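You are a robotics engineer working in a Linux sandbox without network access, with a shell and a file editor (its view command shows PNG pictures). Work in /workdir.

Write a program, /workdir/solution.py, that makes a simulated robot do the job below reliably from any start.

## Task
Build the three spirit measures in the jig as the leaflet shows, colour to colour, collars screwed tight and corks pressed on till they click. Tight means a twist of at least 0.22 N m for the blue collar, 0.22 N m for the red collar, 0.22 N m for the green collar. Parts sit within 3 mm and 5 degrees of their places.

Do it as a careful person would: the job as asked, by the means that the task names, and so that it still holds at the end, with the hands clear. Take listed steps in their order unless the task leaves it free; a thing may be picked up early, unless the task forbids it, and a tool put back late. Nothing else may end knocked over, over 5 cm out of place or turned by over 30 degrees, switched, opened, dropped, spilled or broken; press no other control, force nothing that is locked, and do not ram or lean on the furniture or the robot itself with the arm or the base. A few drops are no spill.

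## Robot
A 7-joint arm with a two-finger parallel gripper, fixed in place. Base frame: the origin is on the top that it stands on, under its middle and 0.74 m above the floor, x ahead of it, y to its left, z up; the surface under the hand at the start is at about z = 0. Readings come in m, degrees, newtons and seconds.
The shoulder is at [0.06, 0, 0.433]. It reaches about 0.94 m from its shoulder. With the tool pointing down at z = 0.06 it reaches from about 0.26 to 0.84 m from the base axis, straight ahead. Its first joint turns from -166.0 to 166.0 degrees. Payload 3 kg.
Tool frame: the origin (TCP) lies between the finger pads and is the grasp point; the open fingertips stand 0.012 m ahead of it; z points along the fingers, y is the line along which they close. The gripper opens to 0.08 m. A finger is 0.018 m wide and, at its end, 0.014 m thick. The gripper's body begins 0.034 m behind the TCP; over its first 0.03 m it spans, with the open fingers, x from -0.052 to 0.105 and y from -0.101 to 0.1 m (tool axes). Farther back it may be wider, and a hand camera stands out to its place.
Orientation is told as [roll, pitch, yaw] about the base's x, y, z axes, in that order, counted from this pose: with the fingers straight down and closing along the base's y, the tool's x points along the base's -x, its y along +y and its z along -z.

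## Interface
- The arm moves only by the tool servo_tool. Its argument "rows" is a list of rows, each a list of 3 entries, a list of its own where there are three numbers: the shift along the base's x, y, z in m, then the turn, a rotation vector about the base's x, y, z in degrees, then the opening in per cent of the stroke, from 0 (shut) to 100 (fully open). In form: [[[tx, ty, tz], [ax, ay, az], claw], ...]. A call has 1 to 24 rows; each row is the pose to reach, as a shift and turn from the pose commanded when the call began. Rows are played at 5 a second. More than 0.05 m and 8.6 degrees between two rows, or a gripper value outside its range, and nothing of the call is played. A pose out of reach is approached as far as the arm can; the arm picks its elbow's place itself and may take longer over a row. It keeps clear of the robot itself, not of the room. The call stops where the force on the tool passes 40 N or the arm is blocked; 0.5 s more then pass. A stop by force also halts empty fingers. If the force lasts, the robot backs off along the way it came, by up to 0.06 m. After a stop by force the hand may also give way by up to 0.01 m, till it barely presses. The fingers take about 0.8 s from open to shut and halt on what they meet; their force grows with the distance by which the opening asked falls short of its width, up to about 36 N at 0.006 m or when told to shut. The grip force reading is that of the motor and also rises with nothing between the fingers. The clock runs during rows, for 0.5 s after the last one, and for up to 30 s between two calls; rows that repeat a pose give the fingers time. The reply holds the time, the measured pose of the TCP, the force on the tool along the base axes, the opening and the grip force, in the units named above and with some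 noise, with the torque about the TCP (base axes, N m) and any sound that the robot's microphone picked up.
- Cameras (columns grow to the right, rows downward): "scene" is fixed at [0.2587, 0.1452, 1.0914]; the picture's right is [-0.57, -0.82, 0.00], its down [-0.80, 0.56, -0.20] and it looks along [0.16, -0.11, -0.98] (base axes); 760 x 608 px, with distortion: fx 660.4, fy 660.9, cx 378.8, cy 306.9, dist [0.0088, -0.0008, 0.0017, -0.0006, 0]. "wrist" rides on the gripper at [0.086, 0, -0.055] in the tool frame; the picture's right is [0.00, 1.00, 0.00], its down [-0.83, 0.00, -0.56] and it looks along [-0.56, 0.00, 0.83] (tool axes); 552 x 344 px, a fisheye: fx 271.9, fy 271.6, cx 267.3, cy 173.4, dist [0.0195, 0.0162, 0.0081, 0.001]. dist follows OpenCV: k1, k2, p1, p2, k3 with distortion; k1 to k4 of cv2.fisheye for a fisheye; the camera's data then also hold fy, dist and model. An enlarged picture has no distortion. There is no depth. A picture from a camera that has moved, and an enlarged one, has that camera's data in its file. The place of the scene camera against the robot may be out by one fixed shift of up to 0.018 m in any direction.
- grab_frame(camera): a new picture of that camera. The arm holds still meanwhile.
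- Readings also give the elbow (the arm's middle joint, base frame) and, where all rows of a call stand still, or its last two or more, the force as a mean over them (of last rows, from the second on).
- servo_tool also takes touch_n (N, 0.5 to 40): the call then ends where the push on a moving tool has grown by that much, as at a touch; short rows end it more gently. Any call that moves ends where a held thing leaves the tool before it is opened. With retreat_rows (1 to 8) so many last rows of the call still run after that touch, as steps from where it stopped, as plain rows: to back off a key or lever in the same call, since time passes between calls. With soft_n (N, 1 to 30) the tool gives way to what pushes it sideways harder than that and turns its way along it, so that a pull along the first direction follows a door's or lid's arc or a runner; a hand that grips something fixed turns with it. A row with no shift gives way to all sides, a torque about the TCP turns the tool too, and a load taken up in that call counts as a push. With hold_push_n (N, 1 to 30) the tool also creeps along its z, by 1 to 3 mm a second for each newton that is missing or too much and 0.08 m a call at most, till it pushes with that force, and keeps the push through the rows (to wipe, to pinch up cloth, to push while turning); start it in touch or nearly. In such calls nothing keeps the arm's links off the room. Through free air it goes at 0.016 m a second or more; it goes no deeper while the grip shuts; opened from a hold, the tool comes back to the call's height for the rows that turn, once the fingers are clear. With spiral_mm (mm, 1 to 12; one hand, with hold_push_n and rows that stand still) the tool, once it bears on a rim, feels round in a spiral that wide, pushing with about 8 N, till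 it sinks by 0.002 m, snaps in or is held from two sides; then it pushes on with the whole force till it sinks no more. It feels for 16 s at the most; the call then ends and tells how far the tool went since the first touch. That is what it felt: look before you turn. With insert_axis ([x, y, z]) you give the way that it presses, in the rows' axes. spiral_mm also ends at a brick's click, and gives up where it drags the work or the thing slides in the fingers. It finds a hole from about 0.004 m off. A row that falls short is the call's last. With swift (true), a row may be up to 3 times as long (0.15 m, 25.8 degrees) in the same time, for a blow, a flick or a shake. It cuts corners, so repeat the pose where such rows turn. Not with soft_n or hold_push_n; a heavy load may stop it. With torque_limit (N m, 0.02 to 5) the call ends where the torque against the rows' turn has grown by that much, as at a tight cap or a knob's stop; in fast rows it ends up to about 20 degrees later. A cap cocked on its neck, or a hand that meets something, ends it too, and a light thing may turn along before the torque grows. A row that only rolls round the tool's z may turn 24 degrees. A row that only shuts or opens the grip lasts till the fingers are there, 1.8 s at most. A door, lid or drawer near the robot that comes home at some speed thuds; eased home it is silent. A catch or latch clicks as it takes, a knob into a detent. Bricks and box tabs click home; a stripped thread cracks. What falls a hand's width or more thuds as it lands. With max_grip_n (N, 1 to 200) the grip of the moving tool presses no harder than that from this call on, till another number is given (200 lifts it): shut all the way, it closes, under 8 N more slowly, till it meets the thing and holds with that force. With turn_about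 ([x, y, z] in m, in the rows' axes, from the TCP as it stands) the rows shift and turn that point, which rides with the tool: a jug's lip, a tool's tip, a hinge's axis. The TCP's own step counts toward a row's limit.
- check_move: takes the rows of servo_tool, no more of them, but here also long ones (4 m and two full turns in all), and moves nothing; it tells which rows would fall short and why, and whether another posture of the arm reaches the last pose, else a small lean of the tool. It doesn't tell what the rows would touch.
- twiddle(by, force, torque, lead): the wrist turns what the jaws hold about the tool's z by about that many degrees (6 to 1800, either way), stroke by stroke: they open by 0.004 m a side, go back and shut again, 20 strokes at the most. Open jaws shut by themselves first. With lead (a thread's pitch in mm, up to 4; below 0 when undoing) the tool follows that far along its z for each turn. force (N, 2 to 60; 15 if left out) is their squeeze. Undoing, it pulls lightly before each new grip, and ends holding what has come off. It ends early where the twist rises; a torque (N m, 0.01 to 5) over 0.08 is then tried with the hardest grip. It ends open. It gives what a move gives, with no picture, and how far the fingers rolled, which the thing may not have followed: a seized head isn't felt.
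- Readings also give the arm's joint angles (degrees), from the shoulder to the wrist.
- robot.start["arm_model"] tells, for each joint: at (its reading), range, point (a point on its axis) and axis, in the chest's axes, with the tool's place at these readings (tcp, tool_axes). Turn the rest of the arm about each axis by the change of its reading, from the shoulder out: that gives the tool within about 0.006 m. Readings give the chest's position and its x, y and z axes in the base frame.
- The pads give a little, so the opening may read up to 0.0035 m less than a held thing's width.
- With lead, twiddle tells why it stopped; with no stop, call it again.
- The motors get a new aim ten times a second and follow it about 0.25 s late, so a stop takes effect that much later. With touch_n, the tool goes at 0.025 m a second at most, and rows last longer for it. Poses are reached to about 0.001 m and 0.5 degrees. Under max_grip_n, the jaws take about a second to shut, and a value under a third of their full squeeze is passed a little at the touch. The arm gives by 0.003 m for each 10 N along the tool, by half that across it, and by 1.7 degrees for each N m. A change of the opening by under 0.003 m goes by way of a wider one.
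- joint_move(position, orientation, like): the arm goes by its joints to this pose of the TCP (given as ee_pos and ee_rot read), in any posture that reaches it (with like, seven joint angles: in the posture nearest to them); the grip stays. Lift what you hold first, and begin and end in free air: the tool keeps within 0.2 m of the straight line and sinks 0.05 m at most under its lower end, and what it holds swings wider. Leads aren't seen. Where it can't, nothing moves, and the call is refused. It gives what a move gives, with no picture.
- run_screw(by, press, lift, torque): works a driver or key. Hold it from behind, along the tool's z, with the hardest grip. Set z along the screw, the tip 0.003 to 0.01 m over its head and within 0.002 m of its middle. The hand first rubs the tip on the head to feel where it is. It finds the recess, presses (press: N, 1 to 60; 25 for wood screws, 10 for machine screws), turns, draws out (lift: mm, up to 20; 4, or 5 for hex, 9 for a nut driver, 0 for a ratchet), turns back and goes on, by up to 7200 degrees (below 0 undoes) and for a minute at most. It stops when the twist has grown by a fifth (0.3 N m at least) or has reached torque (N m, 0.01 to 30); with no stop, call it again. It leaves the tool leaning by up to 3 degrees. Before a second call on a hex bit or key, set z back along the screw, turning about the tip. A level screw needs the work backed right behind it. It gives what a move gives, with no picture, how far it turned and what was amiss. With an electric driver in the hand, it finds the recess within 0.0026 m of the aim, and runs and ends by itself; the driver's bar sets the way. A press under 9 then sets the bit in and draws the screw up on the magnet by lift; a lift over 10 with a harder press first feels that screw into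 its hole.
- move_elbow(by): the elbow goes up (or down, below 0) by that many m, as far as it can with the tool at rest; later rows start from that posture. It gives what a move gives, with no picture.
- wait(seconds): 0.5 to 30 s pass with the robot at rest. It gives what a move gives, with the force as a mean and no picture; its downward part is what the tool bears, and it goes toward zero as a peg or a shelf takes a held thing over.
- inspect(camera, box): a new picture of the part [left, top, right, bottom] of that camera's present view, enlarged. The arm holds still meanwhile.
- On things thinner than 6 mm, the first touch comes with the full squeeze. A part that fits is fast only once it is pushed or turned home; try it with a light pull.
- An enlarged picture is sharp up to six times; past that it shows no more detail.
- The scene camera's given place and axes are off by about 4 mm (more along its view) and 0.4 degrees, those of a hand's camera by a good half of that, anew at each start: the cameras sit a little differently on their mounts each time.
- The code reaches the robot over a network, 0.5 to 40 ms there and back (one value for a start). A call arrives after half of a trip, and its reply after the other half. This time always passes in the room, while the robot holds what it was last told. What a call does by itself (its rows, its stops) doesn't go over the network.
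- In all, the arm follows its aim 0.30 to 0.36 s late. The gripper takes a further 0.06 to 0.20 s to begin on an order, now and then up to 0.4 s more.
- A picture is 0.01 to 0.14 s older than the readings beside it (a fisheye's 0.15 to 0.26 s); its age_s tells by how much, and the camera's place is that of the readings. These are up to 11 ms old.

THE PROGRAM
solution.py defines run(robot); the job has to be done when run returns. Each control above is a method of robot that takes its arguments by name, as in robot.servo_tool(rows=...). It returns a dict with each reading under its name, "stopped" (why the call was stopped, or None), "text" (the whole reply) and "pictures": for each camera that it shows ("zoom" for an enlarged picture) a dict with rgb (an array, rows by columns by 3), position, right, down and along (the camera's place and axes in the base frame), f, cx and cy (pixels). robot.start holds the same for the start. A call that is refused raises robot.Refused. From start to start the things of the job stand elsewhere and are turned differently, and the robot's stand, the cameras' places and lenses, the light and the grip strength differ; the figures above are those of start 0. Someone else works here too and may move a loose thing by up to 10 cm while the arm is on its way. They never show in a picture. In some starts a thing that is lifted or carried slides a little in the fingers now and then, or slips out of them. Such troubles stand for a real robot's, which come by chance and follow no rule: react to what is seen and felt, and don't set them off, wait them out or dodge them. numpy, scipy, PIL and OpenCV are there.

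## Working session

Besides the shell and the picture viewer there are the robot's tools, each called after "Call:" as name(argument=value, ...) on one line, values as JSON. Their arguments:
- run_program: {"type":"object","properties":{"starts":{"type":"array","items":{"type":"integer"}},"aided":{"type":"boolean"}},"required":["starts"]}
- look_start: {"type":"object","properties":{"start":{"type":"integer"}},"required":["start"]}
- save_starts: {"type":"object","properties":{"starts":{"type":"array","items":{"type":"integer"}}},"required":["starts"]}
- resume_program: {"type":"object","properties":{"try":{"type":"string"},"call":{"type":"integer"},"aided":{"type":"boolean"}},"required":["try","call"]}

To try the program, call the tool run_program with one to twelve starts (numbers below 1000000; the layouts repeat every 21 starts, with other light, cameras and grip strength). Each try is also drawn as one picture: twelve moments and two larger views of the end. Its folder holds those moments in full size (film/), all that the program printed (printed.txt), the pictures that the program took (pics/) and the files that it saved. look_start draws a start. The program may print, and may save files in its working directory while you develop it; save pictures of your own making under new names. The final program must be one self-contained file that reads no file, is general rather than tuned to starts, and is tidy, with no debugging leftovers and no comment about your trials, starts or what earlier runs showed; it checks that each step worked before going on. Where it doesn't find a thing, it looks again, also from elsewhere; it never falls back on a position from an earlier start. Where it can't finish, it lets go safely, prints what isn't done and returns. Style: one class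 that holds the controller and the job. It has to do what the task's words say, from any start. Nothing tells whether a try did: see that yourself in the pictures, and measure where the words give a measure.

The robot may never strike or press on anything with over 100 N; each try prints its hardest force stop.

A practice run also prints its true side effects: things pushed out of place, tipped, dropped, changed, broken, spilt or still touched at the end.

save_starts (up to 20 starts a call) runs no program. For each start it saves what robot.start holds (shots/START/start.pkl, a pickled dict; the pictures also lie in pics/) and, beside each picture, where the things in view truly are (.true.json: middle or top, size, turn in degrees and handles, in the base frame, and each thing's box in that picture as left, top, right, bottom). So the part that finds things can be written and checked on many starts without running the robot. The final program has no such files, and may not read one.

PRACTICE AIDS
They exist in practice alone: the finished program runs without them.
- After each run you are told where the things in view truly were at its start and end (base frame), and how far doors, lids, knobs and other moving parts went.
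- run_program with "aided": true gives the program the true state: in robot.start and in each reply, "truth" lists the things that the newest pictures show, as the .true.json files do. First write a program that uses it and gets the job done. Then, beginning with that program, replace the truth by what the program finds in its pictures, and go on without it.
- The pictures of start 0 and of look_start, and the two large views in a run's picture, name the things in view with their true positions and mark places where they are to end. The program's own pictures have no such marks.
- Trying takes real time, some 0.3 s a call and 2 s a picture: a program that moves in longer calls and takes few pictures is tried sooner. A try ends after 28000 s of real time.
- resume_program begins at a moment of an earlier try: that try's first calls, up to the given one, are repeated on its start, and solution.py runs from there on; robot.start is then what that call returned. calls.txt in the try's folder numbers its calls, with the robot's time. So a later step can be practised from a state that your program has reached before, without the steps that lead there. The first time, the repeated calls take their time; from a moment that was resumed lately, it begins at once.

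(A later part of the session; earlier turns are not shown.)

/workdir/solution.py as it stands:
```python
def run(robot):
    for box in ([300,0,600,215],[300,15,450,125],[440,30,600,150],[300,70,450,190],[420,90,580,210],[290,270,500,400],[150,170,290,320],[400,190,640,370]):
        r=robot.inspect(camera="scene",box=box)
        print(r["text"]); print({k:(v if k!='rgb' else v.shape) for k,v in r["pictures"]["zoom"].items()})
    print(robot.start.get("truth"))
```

View /tmp/m1.png

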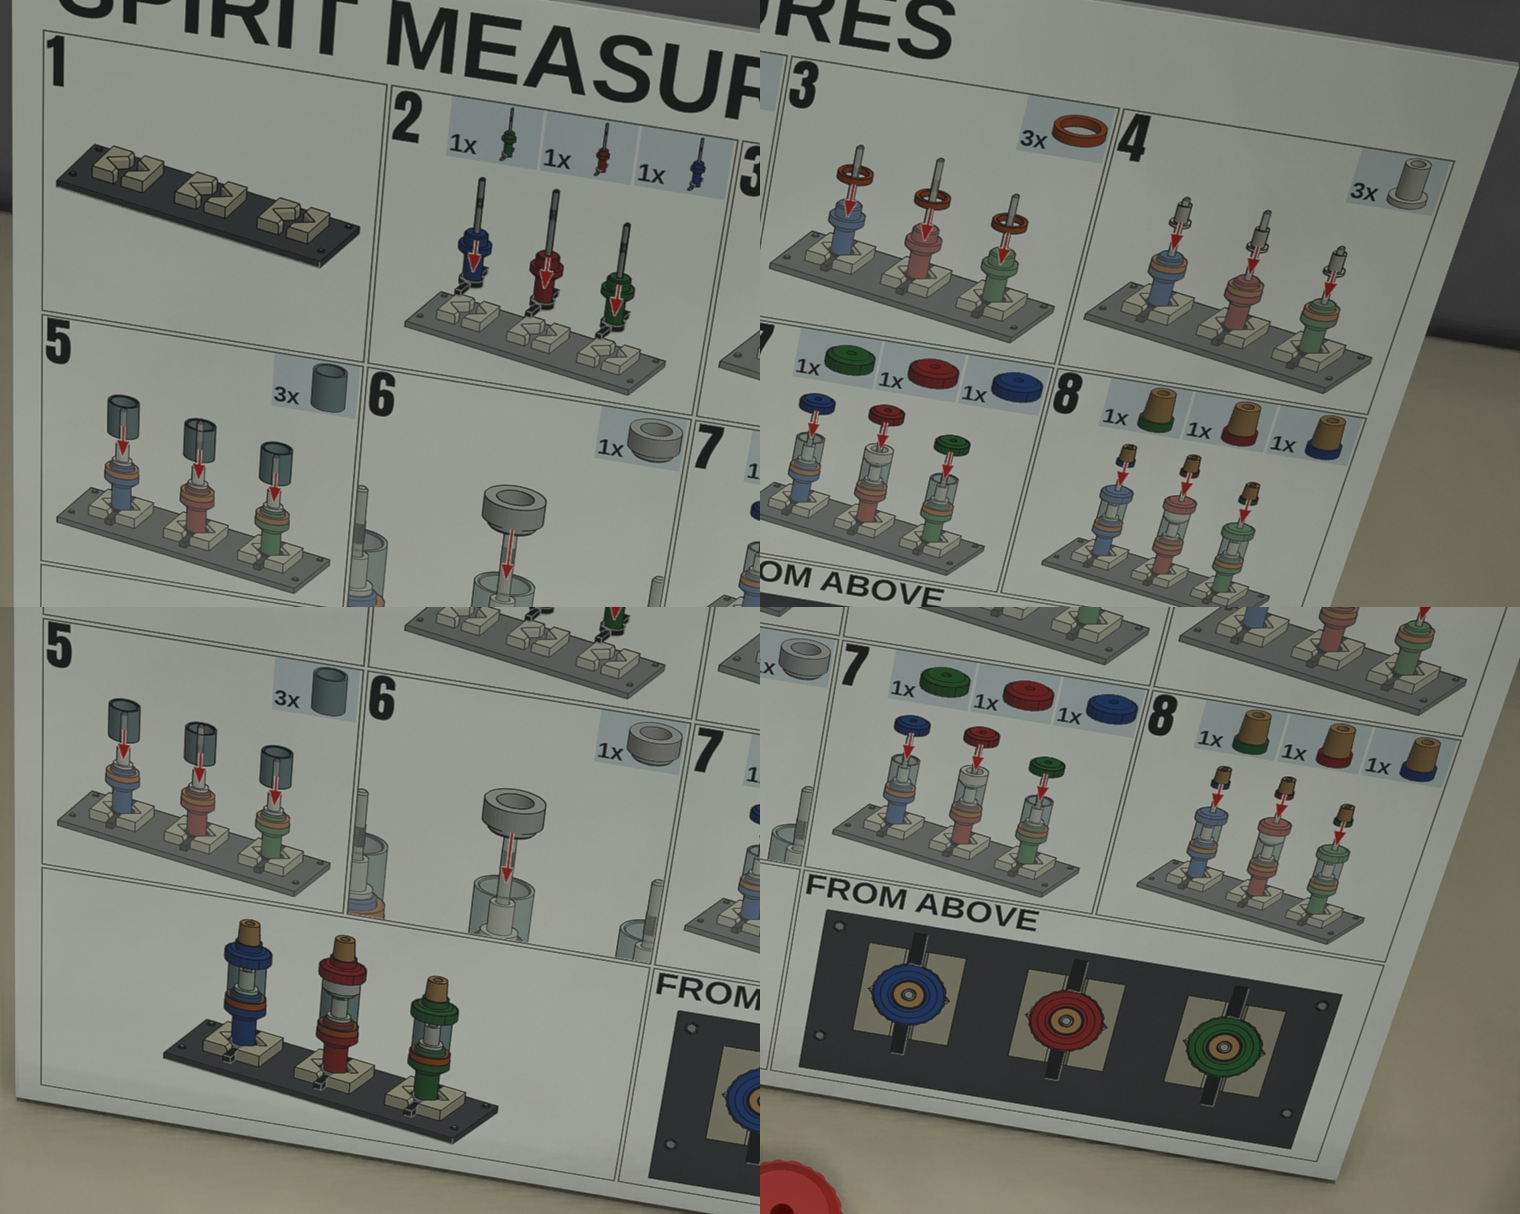

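View /tmp/m2.png

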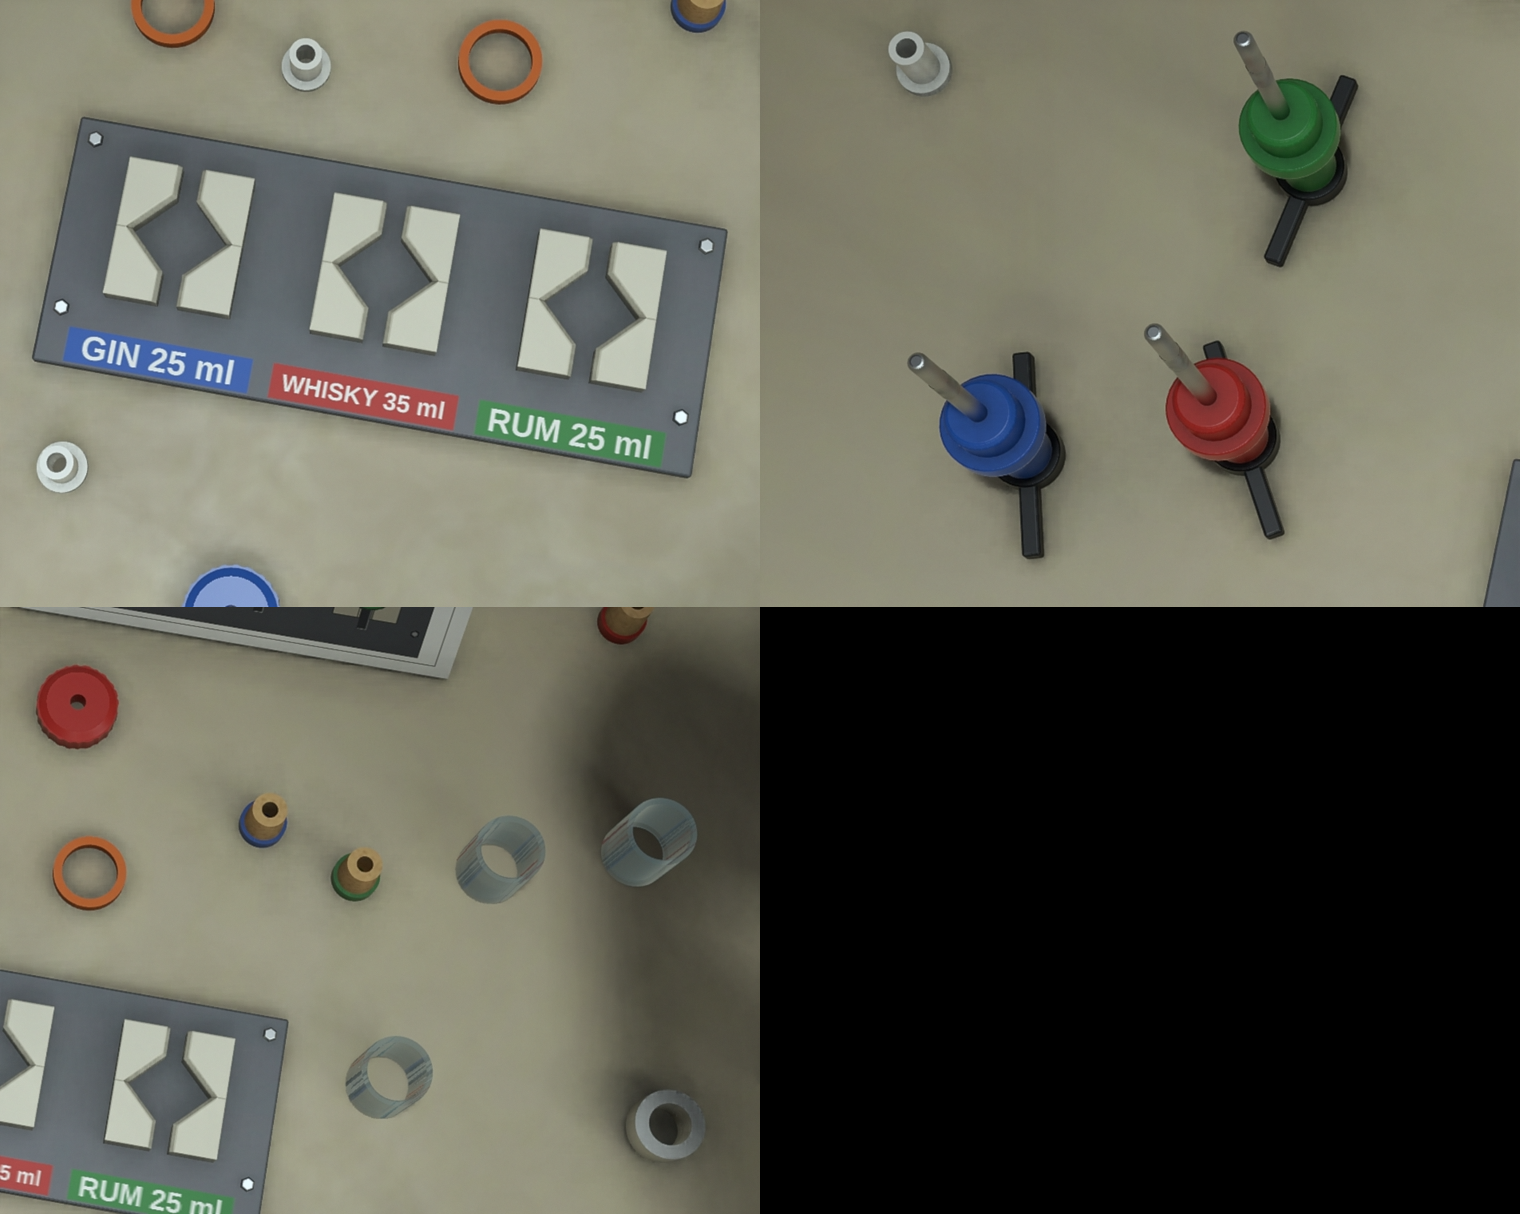

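```bash
mkdir -p /workdir/dev; cd /workdir/dev; cat > util.py <<'E'
import pickle, json, numpy as np, cv2, glob, os
from scipy.spatial.transform import Rotation as Rot
R0=np.diag([-1.,1,-1])
def tool_R(rot): return Rot.from_euler('xyz',rot,degrees=True).as_matrix()@R0
def start(i): return pickle.load(open(f'/workdir/shots/{i}/start.pkl','rb'))
def truth(i):
    out=[]
    for c in('scene','wrist'):
        for t in json.load(open(f'/workdir/shots/{i}/pics/000_{c}.true.json'))['things']:
            if not any(o['centre']==t['centre'] for o in out): out.append(t)
    return out
def loadpic(path):
    path=path.replace('.png','').replace('.json','')
    p=json.load(open(path+'.json')); p['rgb']=cv2.imread(path+'.png')[:,:,::-1].copy()
    for k in('position','right','down','along'): p[k]=np.array(p[k])
    return p
def project(p,P):
    P=np.asarray(P,float); d=P-p['position']
    x=d@p['right'];y=d@p['down'];z=d@p['along']
    fy=p.get('fy',p['f']); m=p.get('model')
    if m=='fisheye':
        r=np.hypot(x,y)+1e-12; th=np.arctan2(r,z); k=p['dist']; t2=th*th
        s=th*(1+t2*(k[0]+t2*(k[1]+t2*(k[2]+t2*k[3]))))/r; a=x*s;b=y*s
    else:
        z=np.maximum(z,1e-6);a=x/z;b=y/z
        if m:
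            k=p['dist'];r2=np.minimum(a*a+b*b,4);s=1+r2*(k[0]+r2*(k[1]+r2*k[4]))
            a,b=a*s+2*k[2]*a*b+k[3]*(r2+2*a*a), b*s+k[2]*(r2+2*b*b)+2*k[3]*a*b
    return np.stack([p['f']*a+p['cx'],fy*b+p['cy']],-1)
def ortho(p,x0,x1,y0,y1,z=0,res=0.002):
    xs=np.arange(x1,x0,-res); ys=np.arange(y1,y0,-res)
    X,Y=np.meshgrid(xs,ys,indexing='ij')
    uv=project(p,np.stack([X,Y,X*0+z],-1)).astype(np.float32)
    return cv2.remap(p['rgb'],uv[...,0],uv[...,1],cv2.INTER_LINEAR)
def save(name,rgb): cv2.imwrite(name,np.ascontiguousarray(rgb[:,:,::-1]))
def tile(ims,n):
    h=max(i.shape[0] for i in ims);w=max(i.shape[1] for i in ims)
    ims=[cv2.copyMakeBorder(i,0,h-i.shape[0],0,w-i.shape[1],0) for i in ims]
    while len(ims)%n: ims.append(ims[0]*0)
    return np.vstack([np.hstack(ims[i:i+n]) for i in range(0,len(ims),n)])
E
python3 -c "
from util import *
ims=[]
for i in range(10):
    s=start(i);w=s['pictures']['wrist'];R=tool_R(s['ee_rot'])
    print(i,np.round(R.T@(w['position']-s['ee_pos']),4),np.round(R.T@w['along'],3),w['cx'],w['cy'],w['dist'],s['pictures']['scene']['model'],np.round(s['arm_model']['point'][0],3), s['arm_model']['range'][6])
    o=ortho(s['pictures']['scene'],-0.4,1.1,-0.7,1.0,0,0.004).copy()
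    for r in (0.26,0.84): cv2.circle(o,(int(1.0/0.004),int(1.1/0.004)),int(r/0.004),(255,255,0),1)
    cv2.putText(o,str(i),(5,20),0,0.7,(255,255,255),2)
    ims.append(o)
save('/tmp/m1.png',tile(ims,4))
"
```

```text
0 [ 0.0868  0.0007 -0.0541] [-0.562 -0.     0.827] 267.3 173.4 [0.0195 0.0162 0.0081 0.001 ] radial [0.06 0.   0.  ] [-209.0, 119.0]
1 [ 0.085  -0.0002 -0.0542] [-0.563 -0.001  0.826] 267.3 173.4 [0.0195 0.0162 0.0081 0.001 ] radial [0.06 0.   0.  ] [-209.0, 119.0]
2 [ 0.0865 -0.0012 -0.0542] [-0.562  0.001  0.827] 267.3 173.4 [0.0195 0.0162 0.0081 0.001 ] radial [0.06 0.   0.  ] [-209.0, 119.0]
3 [ 0.0852 -0.0007 -0.0541] [-0.561  0.001  0.828] 267.3 173.4 [0.0195 0.0162 0.0081 0.001 ] radial [0.06 0.   0.  ] [-209.0, 119.0]
4 [ 0.0842  0.0004 -0.0542] [-0.564  0.002  0.826] 267.3 173.4 [0.0195 0.0162 0.0081 0.001 ] radial [0.06 0.   0.  ] [-209.0, 119.0]
5 [ 0.0848 -0.0005 -0.0543] [-0.562  0.001  0.827] 267.3 173.4 [0.0195 0.0162 0.0081 0.001 ] radial [0.06 0.   0.  ] [-209.0, 119.0]
6 [ 0.0868  0.0005 -0.0542] [-0.562 -0.002  0.827] 267.3 173.4 [0.0195 0.0162 0.0081 0.001 ] radial [0.06 0.   0.  ] [-209.0, 119.0]
7 [ 0.0858 -0.0013 -0.0543] [-0.561  0.001  0.828] 267.3 173.4 [0.0195 0.0162 0.0081 0.001 ] radial [0.06 0.   0.  ] [-209.0, 119.0]
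8 [ 0.0865  0.0006 -0.0542] [-0.563 -0.001  0.827] 267.3 173.4 [0.0195 0.0162 0.0081 0.001 ] radial [0.06 0.   0.  ] [-209.0, 119.0]
9 [ 0.0847  0.0007 -0.0541] [-0.562  0.     0.827] 267.3 173.4 [0.0195 0.0162 0.0081 0.001 ] radial [0.06 0.   0.  ] [-209.0, 119.0]
```

View /tmp/m1.png

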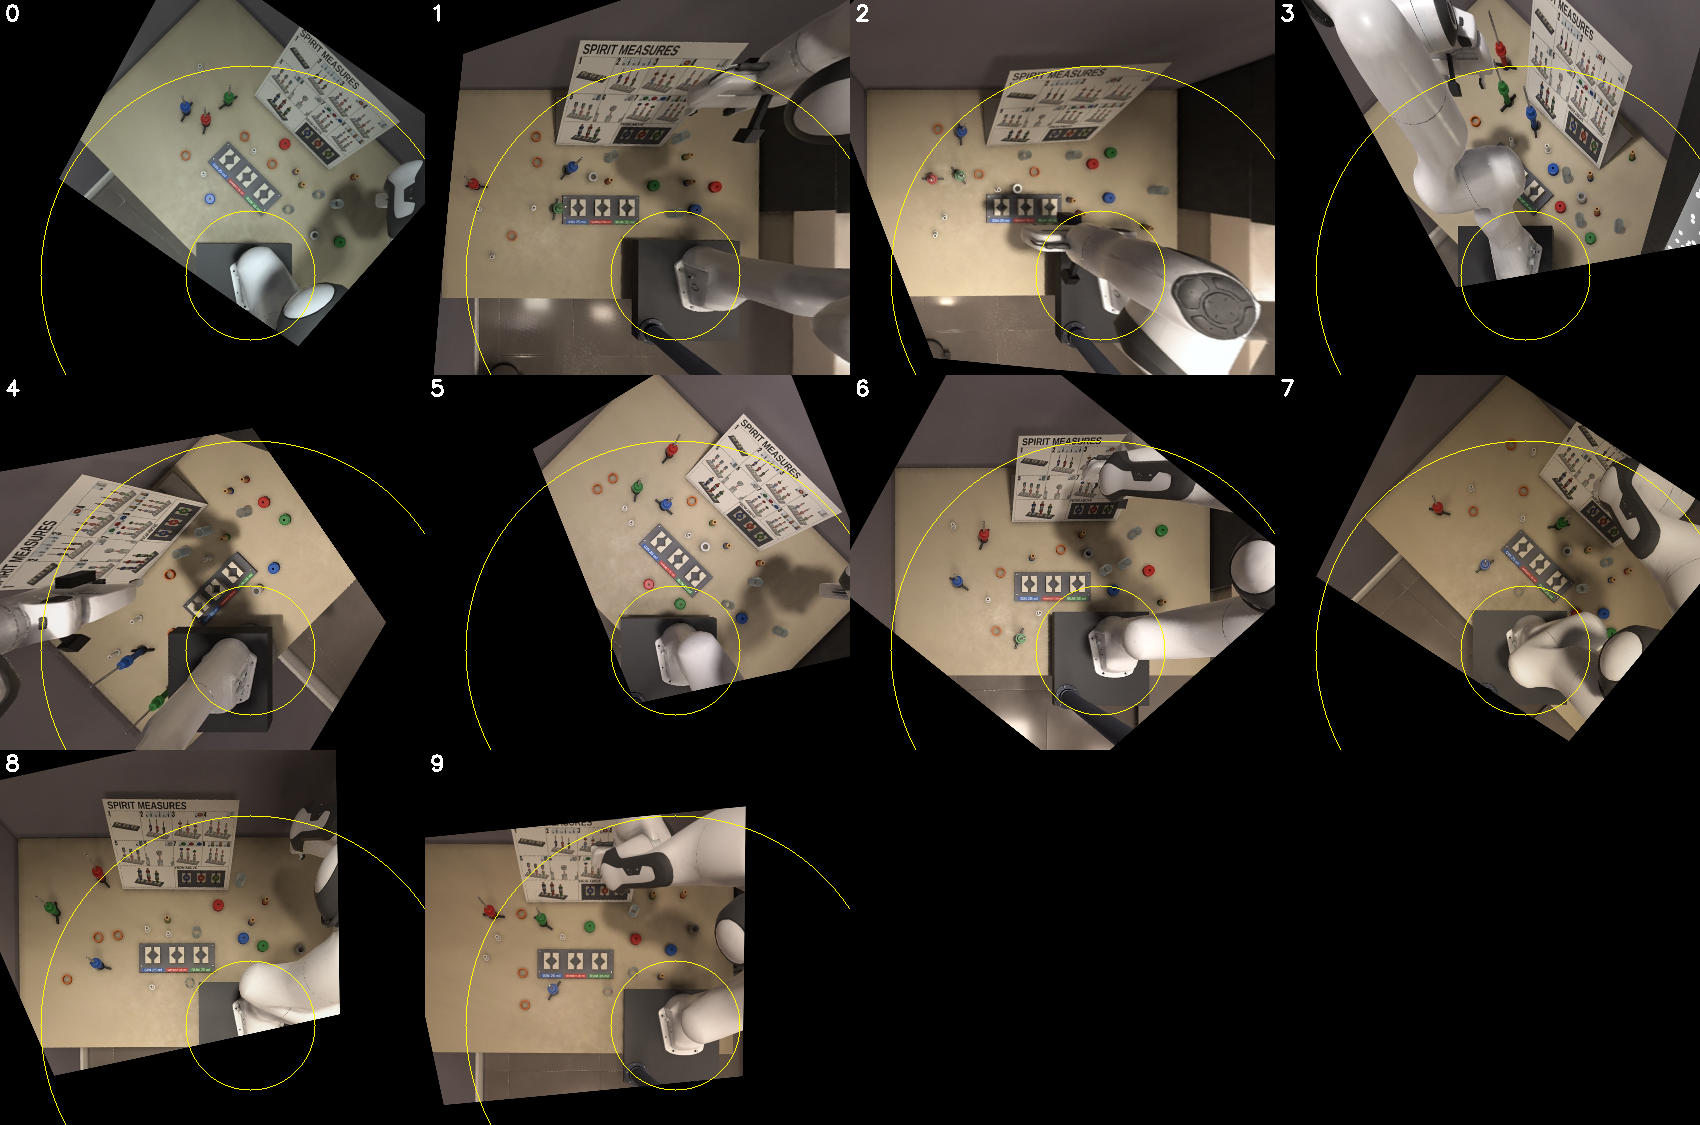

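```bash
cd /workdir/dev; cat > base0.py <<'E'
import numpy as np, cv2, time
from scipy.spatial.transform import Rotation as Rot
R0=np.diag([-1.,1,-1])
def Rz(a): return Rot.from_euler('z',a,degrees=True).as_matrix()
def Ry(a): return Rot.from_euler('y',a,degrees=True).as_matrix()
def pose(yaw,tilt=0): return Rz(yaw)@Ry(tilt)@R0
class B:
    def __init__(s,robot):
        s.robot=robot; s.claw=min(100,robot.start['gripper_width']/0.08*100); s.note(robot.start)
    def note(s,r):
        if 'ee_pos' in r:
            s.r=r; s.p=np.array(r['ee_pos']); s.R=Rot.from_euler('xyz',r['ee_rot'],degrees=True).as_matrix()@R0
        return r
    def move(s,p=None,R=None,claw=None,step=0.04,astep=8,hold=0,**kw):
        p=s.p if p is None else np.array(p,float); R=s.R if R is None else R
        if claw is not None: s.claw=claw
        while True:
            d=p-s.p; w=Rot.from_matrix(R@s.R.T).as_rotvec(degrees=True)
            n=max(1,int(np.ceil(max(np.linalg.norm(d)/step,np.linalg.norm(w)/astep))))
            m=min(n,24-hold)
            rows=[[list(map(float,d*k/n)),list(map(float,w*k/n)),s.claw] for k in range(1,m+1)]
            if m==n: rows+=[rows[-1]]*hold
            r=s.note(s.robot.servo_tool(rows=rows,**kw))
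            if r['stopped']: print('STOP',r['stopped'])
            if m==n or r['stopped']: return r
    def grip(s,claw,**kw):
        s.claw=claw
        return s.note(s.robot.servo_tool(rows=[[[0,0,0],[0,0,0],claw]]*2,**kw))
    def zoom_at(s,cam,pic,P,k):
        d=np.array(P)-pic['position'];x=d@pic['right'];y=d@pic['down'];z=d@pic['along']
        if pic['model']=='fisheye':
            r=np.hypot(x,y);th=np.arctan2(r,z);q=th*(1+0.0195*th**2+0.0162*th**4)/r
        else: q=1/z
        u=pic['cx']+pic['f']*x*q;v=pic['cy']+pic['fy']*y*q
        h,w=pic['rgb'].shape[:2]
        r=s.robot.inspect(camera=cam,box=[int(max(0,u-w/k/2)),int(max(0,v-h/k/2)),int(min(w,u+w/k/2)),int(min(h,v+h/k/2))])
        return r['pictures']['zoom']
    def wcam(s):
        w=dict(s.robot.start['pictures']['wrist']); st=s.robot.start
        Rs=Rot.from_euler('xyz',st['ee_rot'],degrees=True).as_matrix()@R0
        M=s.R@Rs.T
        w['position']=s.p+M@(w['position']-np.array(st['ee_pos']))
        for k in('right','down','along'): w[k]=M@w[k]
        return w
    def show(s,tag=''):
        r=s.r; print(tag,'t',r['t'],r['ee_pos'],r['ee_rot'],'F',r['contact_force'],'T',r['torque'],'w',r['gripper_width'],r['grip_force'],r.get('stopped'))
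E
cat base0.py - > ../solution.py <<'E'
def run(robot):
    b=B(robot); sc=robot.start['pictures']['scene']
    r=b.move([0.3,0.0,0.30]); print(r['text'], list(r.keys()), r['pictures'].keys())
    r=b.move([0.3,0.0,0.22]); 
    for yaw in (30,-60,-150):
        b.move(R=pose(yaw) if yaw>-100 else pose(-150)); print(b.r['joint angles'])
        b.zoom_at('scene',sc,b.p+[0,0,0.06],1.7)
    b.move(R=pose(-60)); b.move(R=pose(0))
    r=robot.grab_frame(camera='wrist'); print(r['text'],list(r.keys()))
    r=robot.check_move(rows=[[[0.6,0,0],[0,0,0],100]]); print(r)
    r=robot.check_move(rows=[[[0.1,0,0],[0,0,0],100]]); print(r)
    # side close-ups
    b.move([0.3,0.0,0.30],pose(0))
    b.move([0.2,0.2,0.30],pose(90))
    b.move([0.1,0.25,0.20],pose(120,-25)); b.show()
    robot.grab_frame(camera='wrist')
    w=b.wcam()
    z=b.zoom_at('wrist',w,[0.008,0.419,0.075],2); print({k:v for k,v in z.items() if k!='rgb'},z['rgb'].shape)
    b.zoom_at('wrist',w,[0.008,0.419,0.06],5)
    b.zoom_at('wrist',w,[0.008,0.419,0.13],5)
    b.zoom_at('wrist',w,[0.008,0.419,0.01],5)
E
```

```text
(no output)
```

Call:
run_program(starts=[4])

```text
start 4: the program crashed; ended at 22 s after 19 calls; force stops 0; side effects: none; picture: runs/003_start4/film.png
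truly, at the start (base frame, m): blue valve body middle [0.008, 0.419, 0.075], turned -177.0 degrees; seal ring middle [0.074, 0.298, 0.004], turned 101.0 degrees; plunger middle [0.375, 0.155, 0.013], turned 180.0 degrees; sight tube middle [0.485, 0.16, 0.022], turned -57.0 degrees; red valve body middle [0.16, 0.601, 0.082], turned 55.0 degrees; plunger middle [0.135, 0.435, 0.013], turned -4.0 degrees; sight tube middle [0.402, 0.247, 0.022], turned 109.0 degrees; spacer ring middle [0.251, -0.042, 0.011], turned 67.0 degrees; green valve body middle [-0.143, 0.304, 0.075], turned 39.0 degrees; seal ring middle [0.308, 0.312, 0.004], turned -150.0 degrees; plunger middle [-0.001, 0.522, 0.013], turned 129.0 degrees; sight tube middle [0.559, 0.004, 0.022], turned -127.0 degrees; blue collar middle [0.336, -0.104, 0.007], turned 42.0 degrees; blue cork middle [0.642, 0.072, 0.015], turned 68.0 degrees; red collar middle [0.597, -0.064, 0.007], turned 112.0 degrees; red cork middle [0.687, 0.008, 0.015], turned 53.0 degrees
truly, at the end (base frame, m): blue valve body middle [0.008, 0.419, 0.075], turned -177.0 degrees; seal ring middle [0.074, 0.298, 0.004], turned 101.0 degrees; plunger middle [0.375, 0.155, 0.013], turned 180.0 degrees; sight tube middle [0.485, 0.16, 0.022], turned -57.0 degrees; red valve body middle [0.16, 0.601, 0.082], turned 55.0 degrees; plunger middle [0.135, 0.435, 0.013], turned -4.0 degrees; sight tube middle [0.402, 0.247, 0.022], turned 109.0 degrees; spacer ring middle [0.251, -0.042, 0.011], turned 67.0 degrees; green valve body middle [-0.143, 0.304, 0.075], turned 39.0 degrees; seal ring middle [0.308, 0.312, 0.004], turned -150.0 degrees; sight tube middle [0.559, 0.004, 0.022], turned -127.0 degrees; blue collar middle [0.336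, -0.104, 0.007], turned 42.0 degrees; blue cork middle [0.642, 0.072, 0.015], turned 68.0 degrees; red collar middle [0.597, -0.064, 0.007], turned 112.0 degrees; red cork middle [0.687, 0.008, 0.015], turned 53.0 degrees; green collar middle [0.528, -0.148, 0.007], turned -14.0 degrees
-0.1]
torque: [-0.01, -0.01, -0.02]
gripper_width: 0.0801
grip_force: 0.0
joint angles: [-56.3, -98.8, 70.3, 174.0, 71.4, 100.7, -50.7]
elbow: [-0.0486, 0.3074, 0.4121]
joints allow a turn about the tool's z of: [0.0, 0.0]
chest position: [-0.0, -0.0, 0.4331]
chest axes: [[1.0, 0.0, 0.0], [0.0, 1.0, 0.0], [0.0, 0.0, 1.0]] ['stopped', 'text', 't', 'ee_pos', 'ee_rot', 'contact_force', 'torque', 'gripper_width', 'grip_force', 'joint angles', 'elbow', "joints allow a turn about the tool's z of", 'chest position', 'chest axes', 'pictures'] dict_keys([])
[-56.7, -98.8, 70.7, 173.8, 71.4, 100.9, -80.9]
[-57.0, -98.8, 70.7, 173.8, 71.7, 101.0, 8.9]
[-56.8, -98.9, 70.8, 173.8, 71.6, 101.2, 99.3]
taken ['stopped', 'text', 'taken', 'pictures']
{'stopped': None, 'text': 'would fall short: row 1 (row 1: joint 1 at its end (1 is at the shoulder); short by 0.039 m and 0.0 degrees; no clear posture reaches the last pose from here; it does with the tool turned by [0.0, -30.0, 0.0] degrees about the base axes)', 'would fall short': 'row 1 (row 1: joint 1 at its end (1 is at the shoulder); short by 0.039 m and 0.0 degrees; no clear posture reaches the last pose from here; it does with the tool turned by [0.0, -30.0, 0.0] degrees about the base axes)', 'pictures': {}}
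{'stopped': None, 'text': 'every row is in reach', 'every row is in reach': '', 'pictures': {}}
 t 21.9 [0.3016, 0.0058, 0.3023] [0.7, 0.5, 2.9] F [0.0, 0.1, -0.7] T [0.01, -0.01, -0.02] w 0.0801 0.1 None
{'position': array([0.2179, 0.0008, 0.3572]), 'right': array([-0.0509,  0.9986,  0.0133]), 'down': array([0.8304, 0.0348, 0.5561]), 'along': array([ 0.5549,  0.0393, -0.831 ]), 'f': 378.8, 'cx': -260.6, 'cy': 812.2, 'age_s': 0.229} (552, 552, 3)
Traceback (most recent call last):
  File "solution.py", line 65, in run
    b.zoom_at('wrist',w,[0.008,0.419,0.06],5)
    ~~~~~~~~~^^^^^^^^^^^^^^^^^^^^^^^^^^^^^^^^
  File "solution.py", line 36, in zoom_at
    r=s.robot.inspect(camera=cam,box=[int(max(0,u-w/k/2)),int(max(0,v-h/k/2)),int(min(w,u+w/k/2)),int(min(h,v+h/k/2))])
Refused: -24 is not a number from 0 to 344
```

View /workdir/runs/003_start4/film.png

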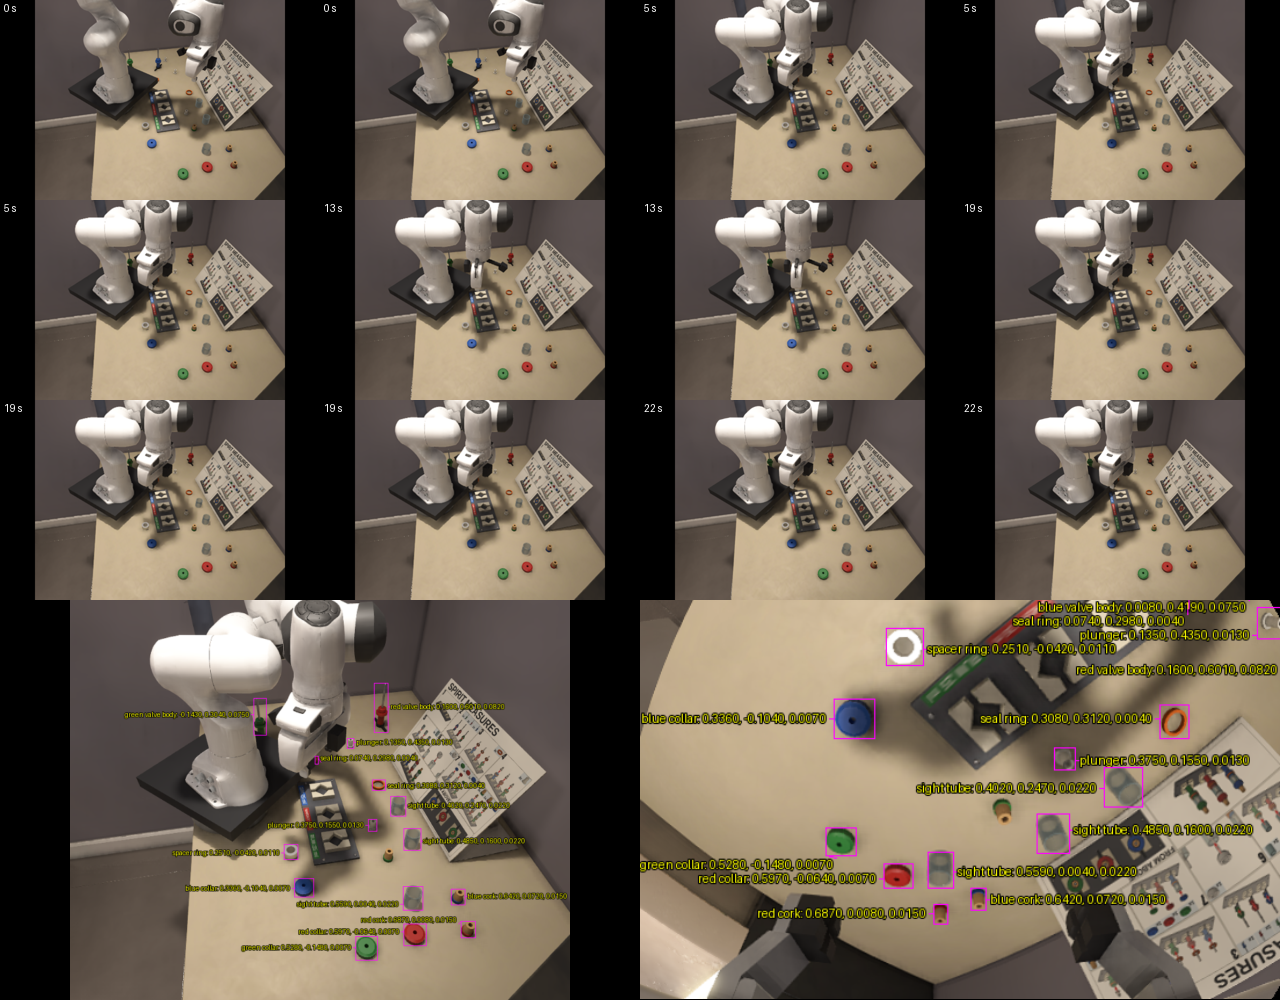

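```bash
cd /workdir/runs/003_start4; head -40 printed.txt; cat calls.txt; ls pics; cd /workdir/dev; python3 -c "
from util import *
ims=[loadpic(f)['rgb'] for f in sorted(glob.glob('/workdir/runs/003_start4/pics/*zoom.png'))[:3]]
save('/tmp/m1.png',tile(ims,2))"
```

```text
t: 4.4
ee_pos: [0.3024, 0.0005, 0.3029]
ee_rot: [0.0, -0.1, 0.1]
contact_force: [-0.1, 0.5, -0.1]
torque: [-0.01, -0.01, -0.02]
gripper_width: 0.0801
grip_force: 0.0
joint angles: [-56.3, -98.8, 70.3, 174.0, 71.4, 100.7, -50.7]
elbow: [-0.0486, 0.3074, 0.4121]
joints allow a turn about the tool's z of: [0.0, 0.0]
chest position: [-0.0, -0.0, 0.4331]
chest axes: [[1.0, 0.0, 0.0], [0.0, 1.0, 0.0], [0.0, 0.0, 1.0]] ['stopped', 'text', 't', 'ee_pos', 'ee_rot', 'contact_force', 'torque', 'gripper_width', 'grip_force', 'joint angles', 'elbow', "joints allow a turn about the tool's z of", 'chest position', 'chest axes', 'pictures'] dict_keys([])
[-56.7, -98.8, 70.7, 173.8, 71.4, 100.9, -80.9]
[-57.0, -98.8, 70.7, 173.8, 71.7, 101.0, 8.9]
[-56.8, -98.9, 70.8, 173.8, 71.6, 101.2, 99.3]
taken ['stopped', 'text', 'taken', 'pictures']
{'stopped': None, 'text': 'would fall short: row 1 (row 1: joint 1 at its end (1 is at the shoulder); short by 0.039 m and 0.0 degrees; no clear posture reaches the last pose from here; it does with the tool turned by [0.0, -30.0, 0.0] degrees about the base axes)', 'would fall short': 'row 1 (row 1: joint 1 at its end (1 is at the shoulder); short by 0.039 m and 0.0 degrees; no clear posture reaches the last pose from here; it does with the tool turned by [0.0, -30.0, 0.0] degrees about the base axes)', 'pictures': {}}
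{'stopped': None, 'text': 'every row is in reach', 'every row is in reach': '', 'pictures': {}}
 t 21.9 [0.3016, 0.0058, 0.3023] [0.7, 0.5, 2.9] F [0.0, 0.1, -0.7] T [0.01, -0.01, -0.02] w 0.0801 0.1 None
{'position': array([0.2179, 0.0008, 0.3572]), 'right': array([-0.0509,  0.9986,  0.0133]), 'down': array([0.8304, 0.0348, 0.5561]), 'along': array([ 0.5549,  0.0393, -0.831 ]), 'f': 378.8, 'cx': -260.6, 'cy': 812.2, 'age_s': 0.229} (552, 552, 3)
Traceback (most recent call last):
  File "solution.py", line 65, in run
    b.zoom_at('wrist',w,[0.008,0.419,0.06],5)
    ~~~~~~~~~^^^^^^^^^^^^^^^^^^^^^^^^^^^^^^^^
  File "solution.py", line 36, in zoom_at
    r=s.robot.inspect(camera=cam,box=[int(max(0,u-w/k/2)),int(max(0,v-h/k/2)),int(min(w,u+w/k/2)),int(min(h,v+h/k/2))])
Refused: -24 is not a number from 0 to 344
1 4.4 s servo_tool
2 5.3 s servo_tool
3 6.8 s servo_tool
4 6.8 s inspect
5 10.1 s servo_tool
6 10.1 s inspect
7 13.4 s servo_tool
8 13.4 s inspect
9 16.7 s servo_tool
10 19.1 s servo_tool
11 19.2 s grab_frame
12 19.2 s check_move
13 19.2 s check_move
14 20.1 s servo_tool
15 21.0 s servo_tool
16 21.9 s servo_tool
17 21.9 s grab_frame
18 22.0 s inspect
000_scene.json
000_scene.png
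000_wrist.json
000_wrist.png
005_zoom.json
005_zoom.png
007_zoom.json
007_zoom.png
010_zoom.json
010_zoom.png
014_wrist.json
014_wrist.png
020_wrist.json
020_wrist.png
021_zoom.json
021_zoom.png
```

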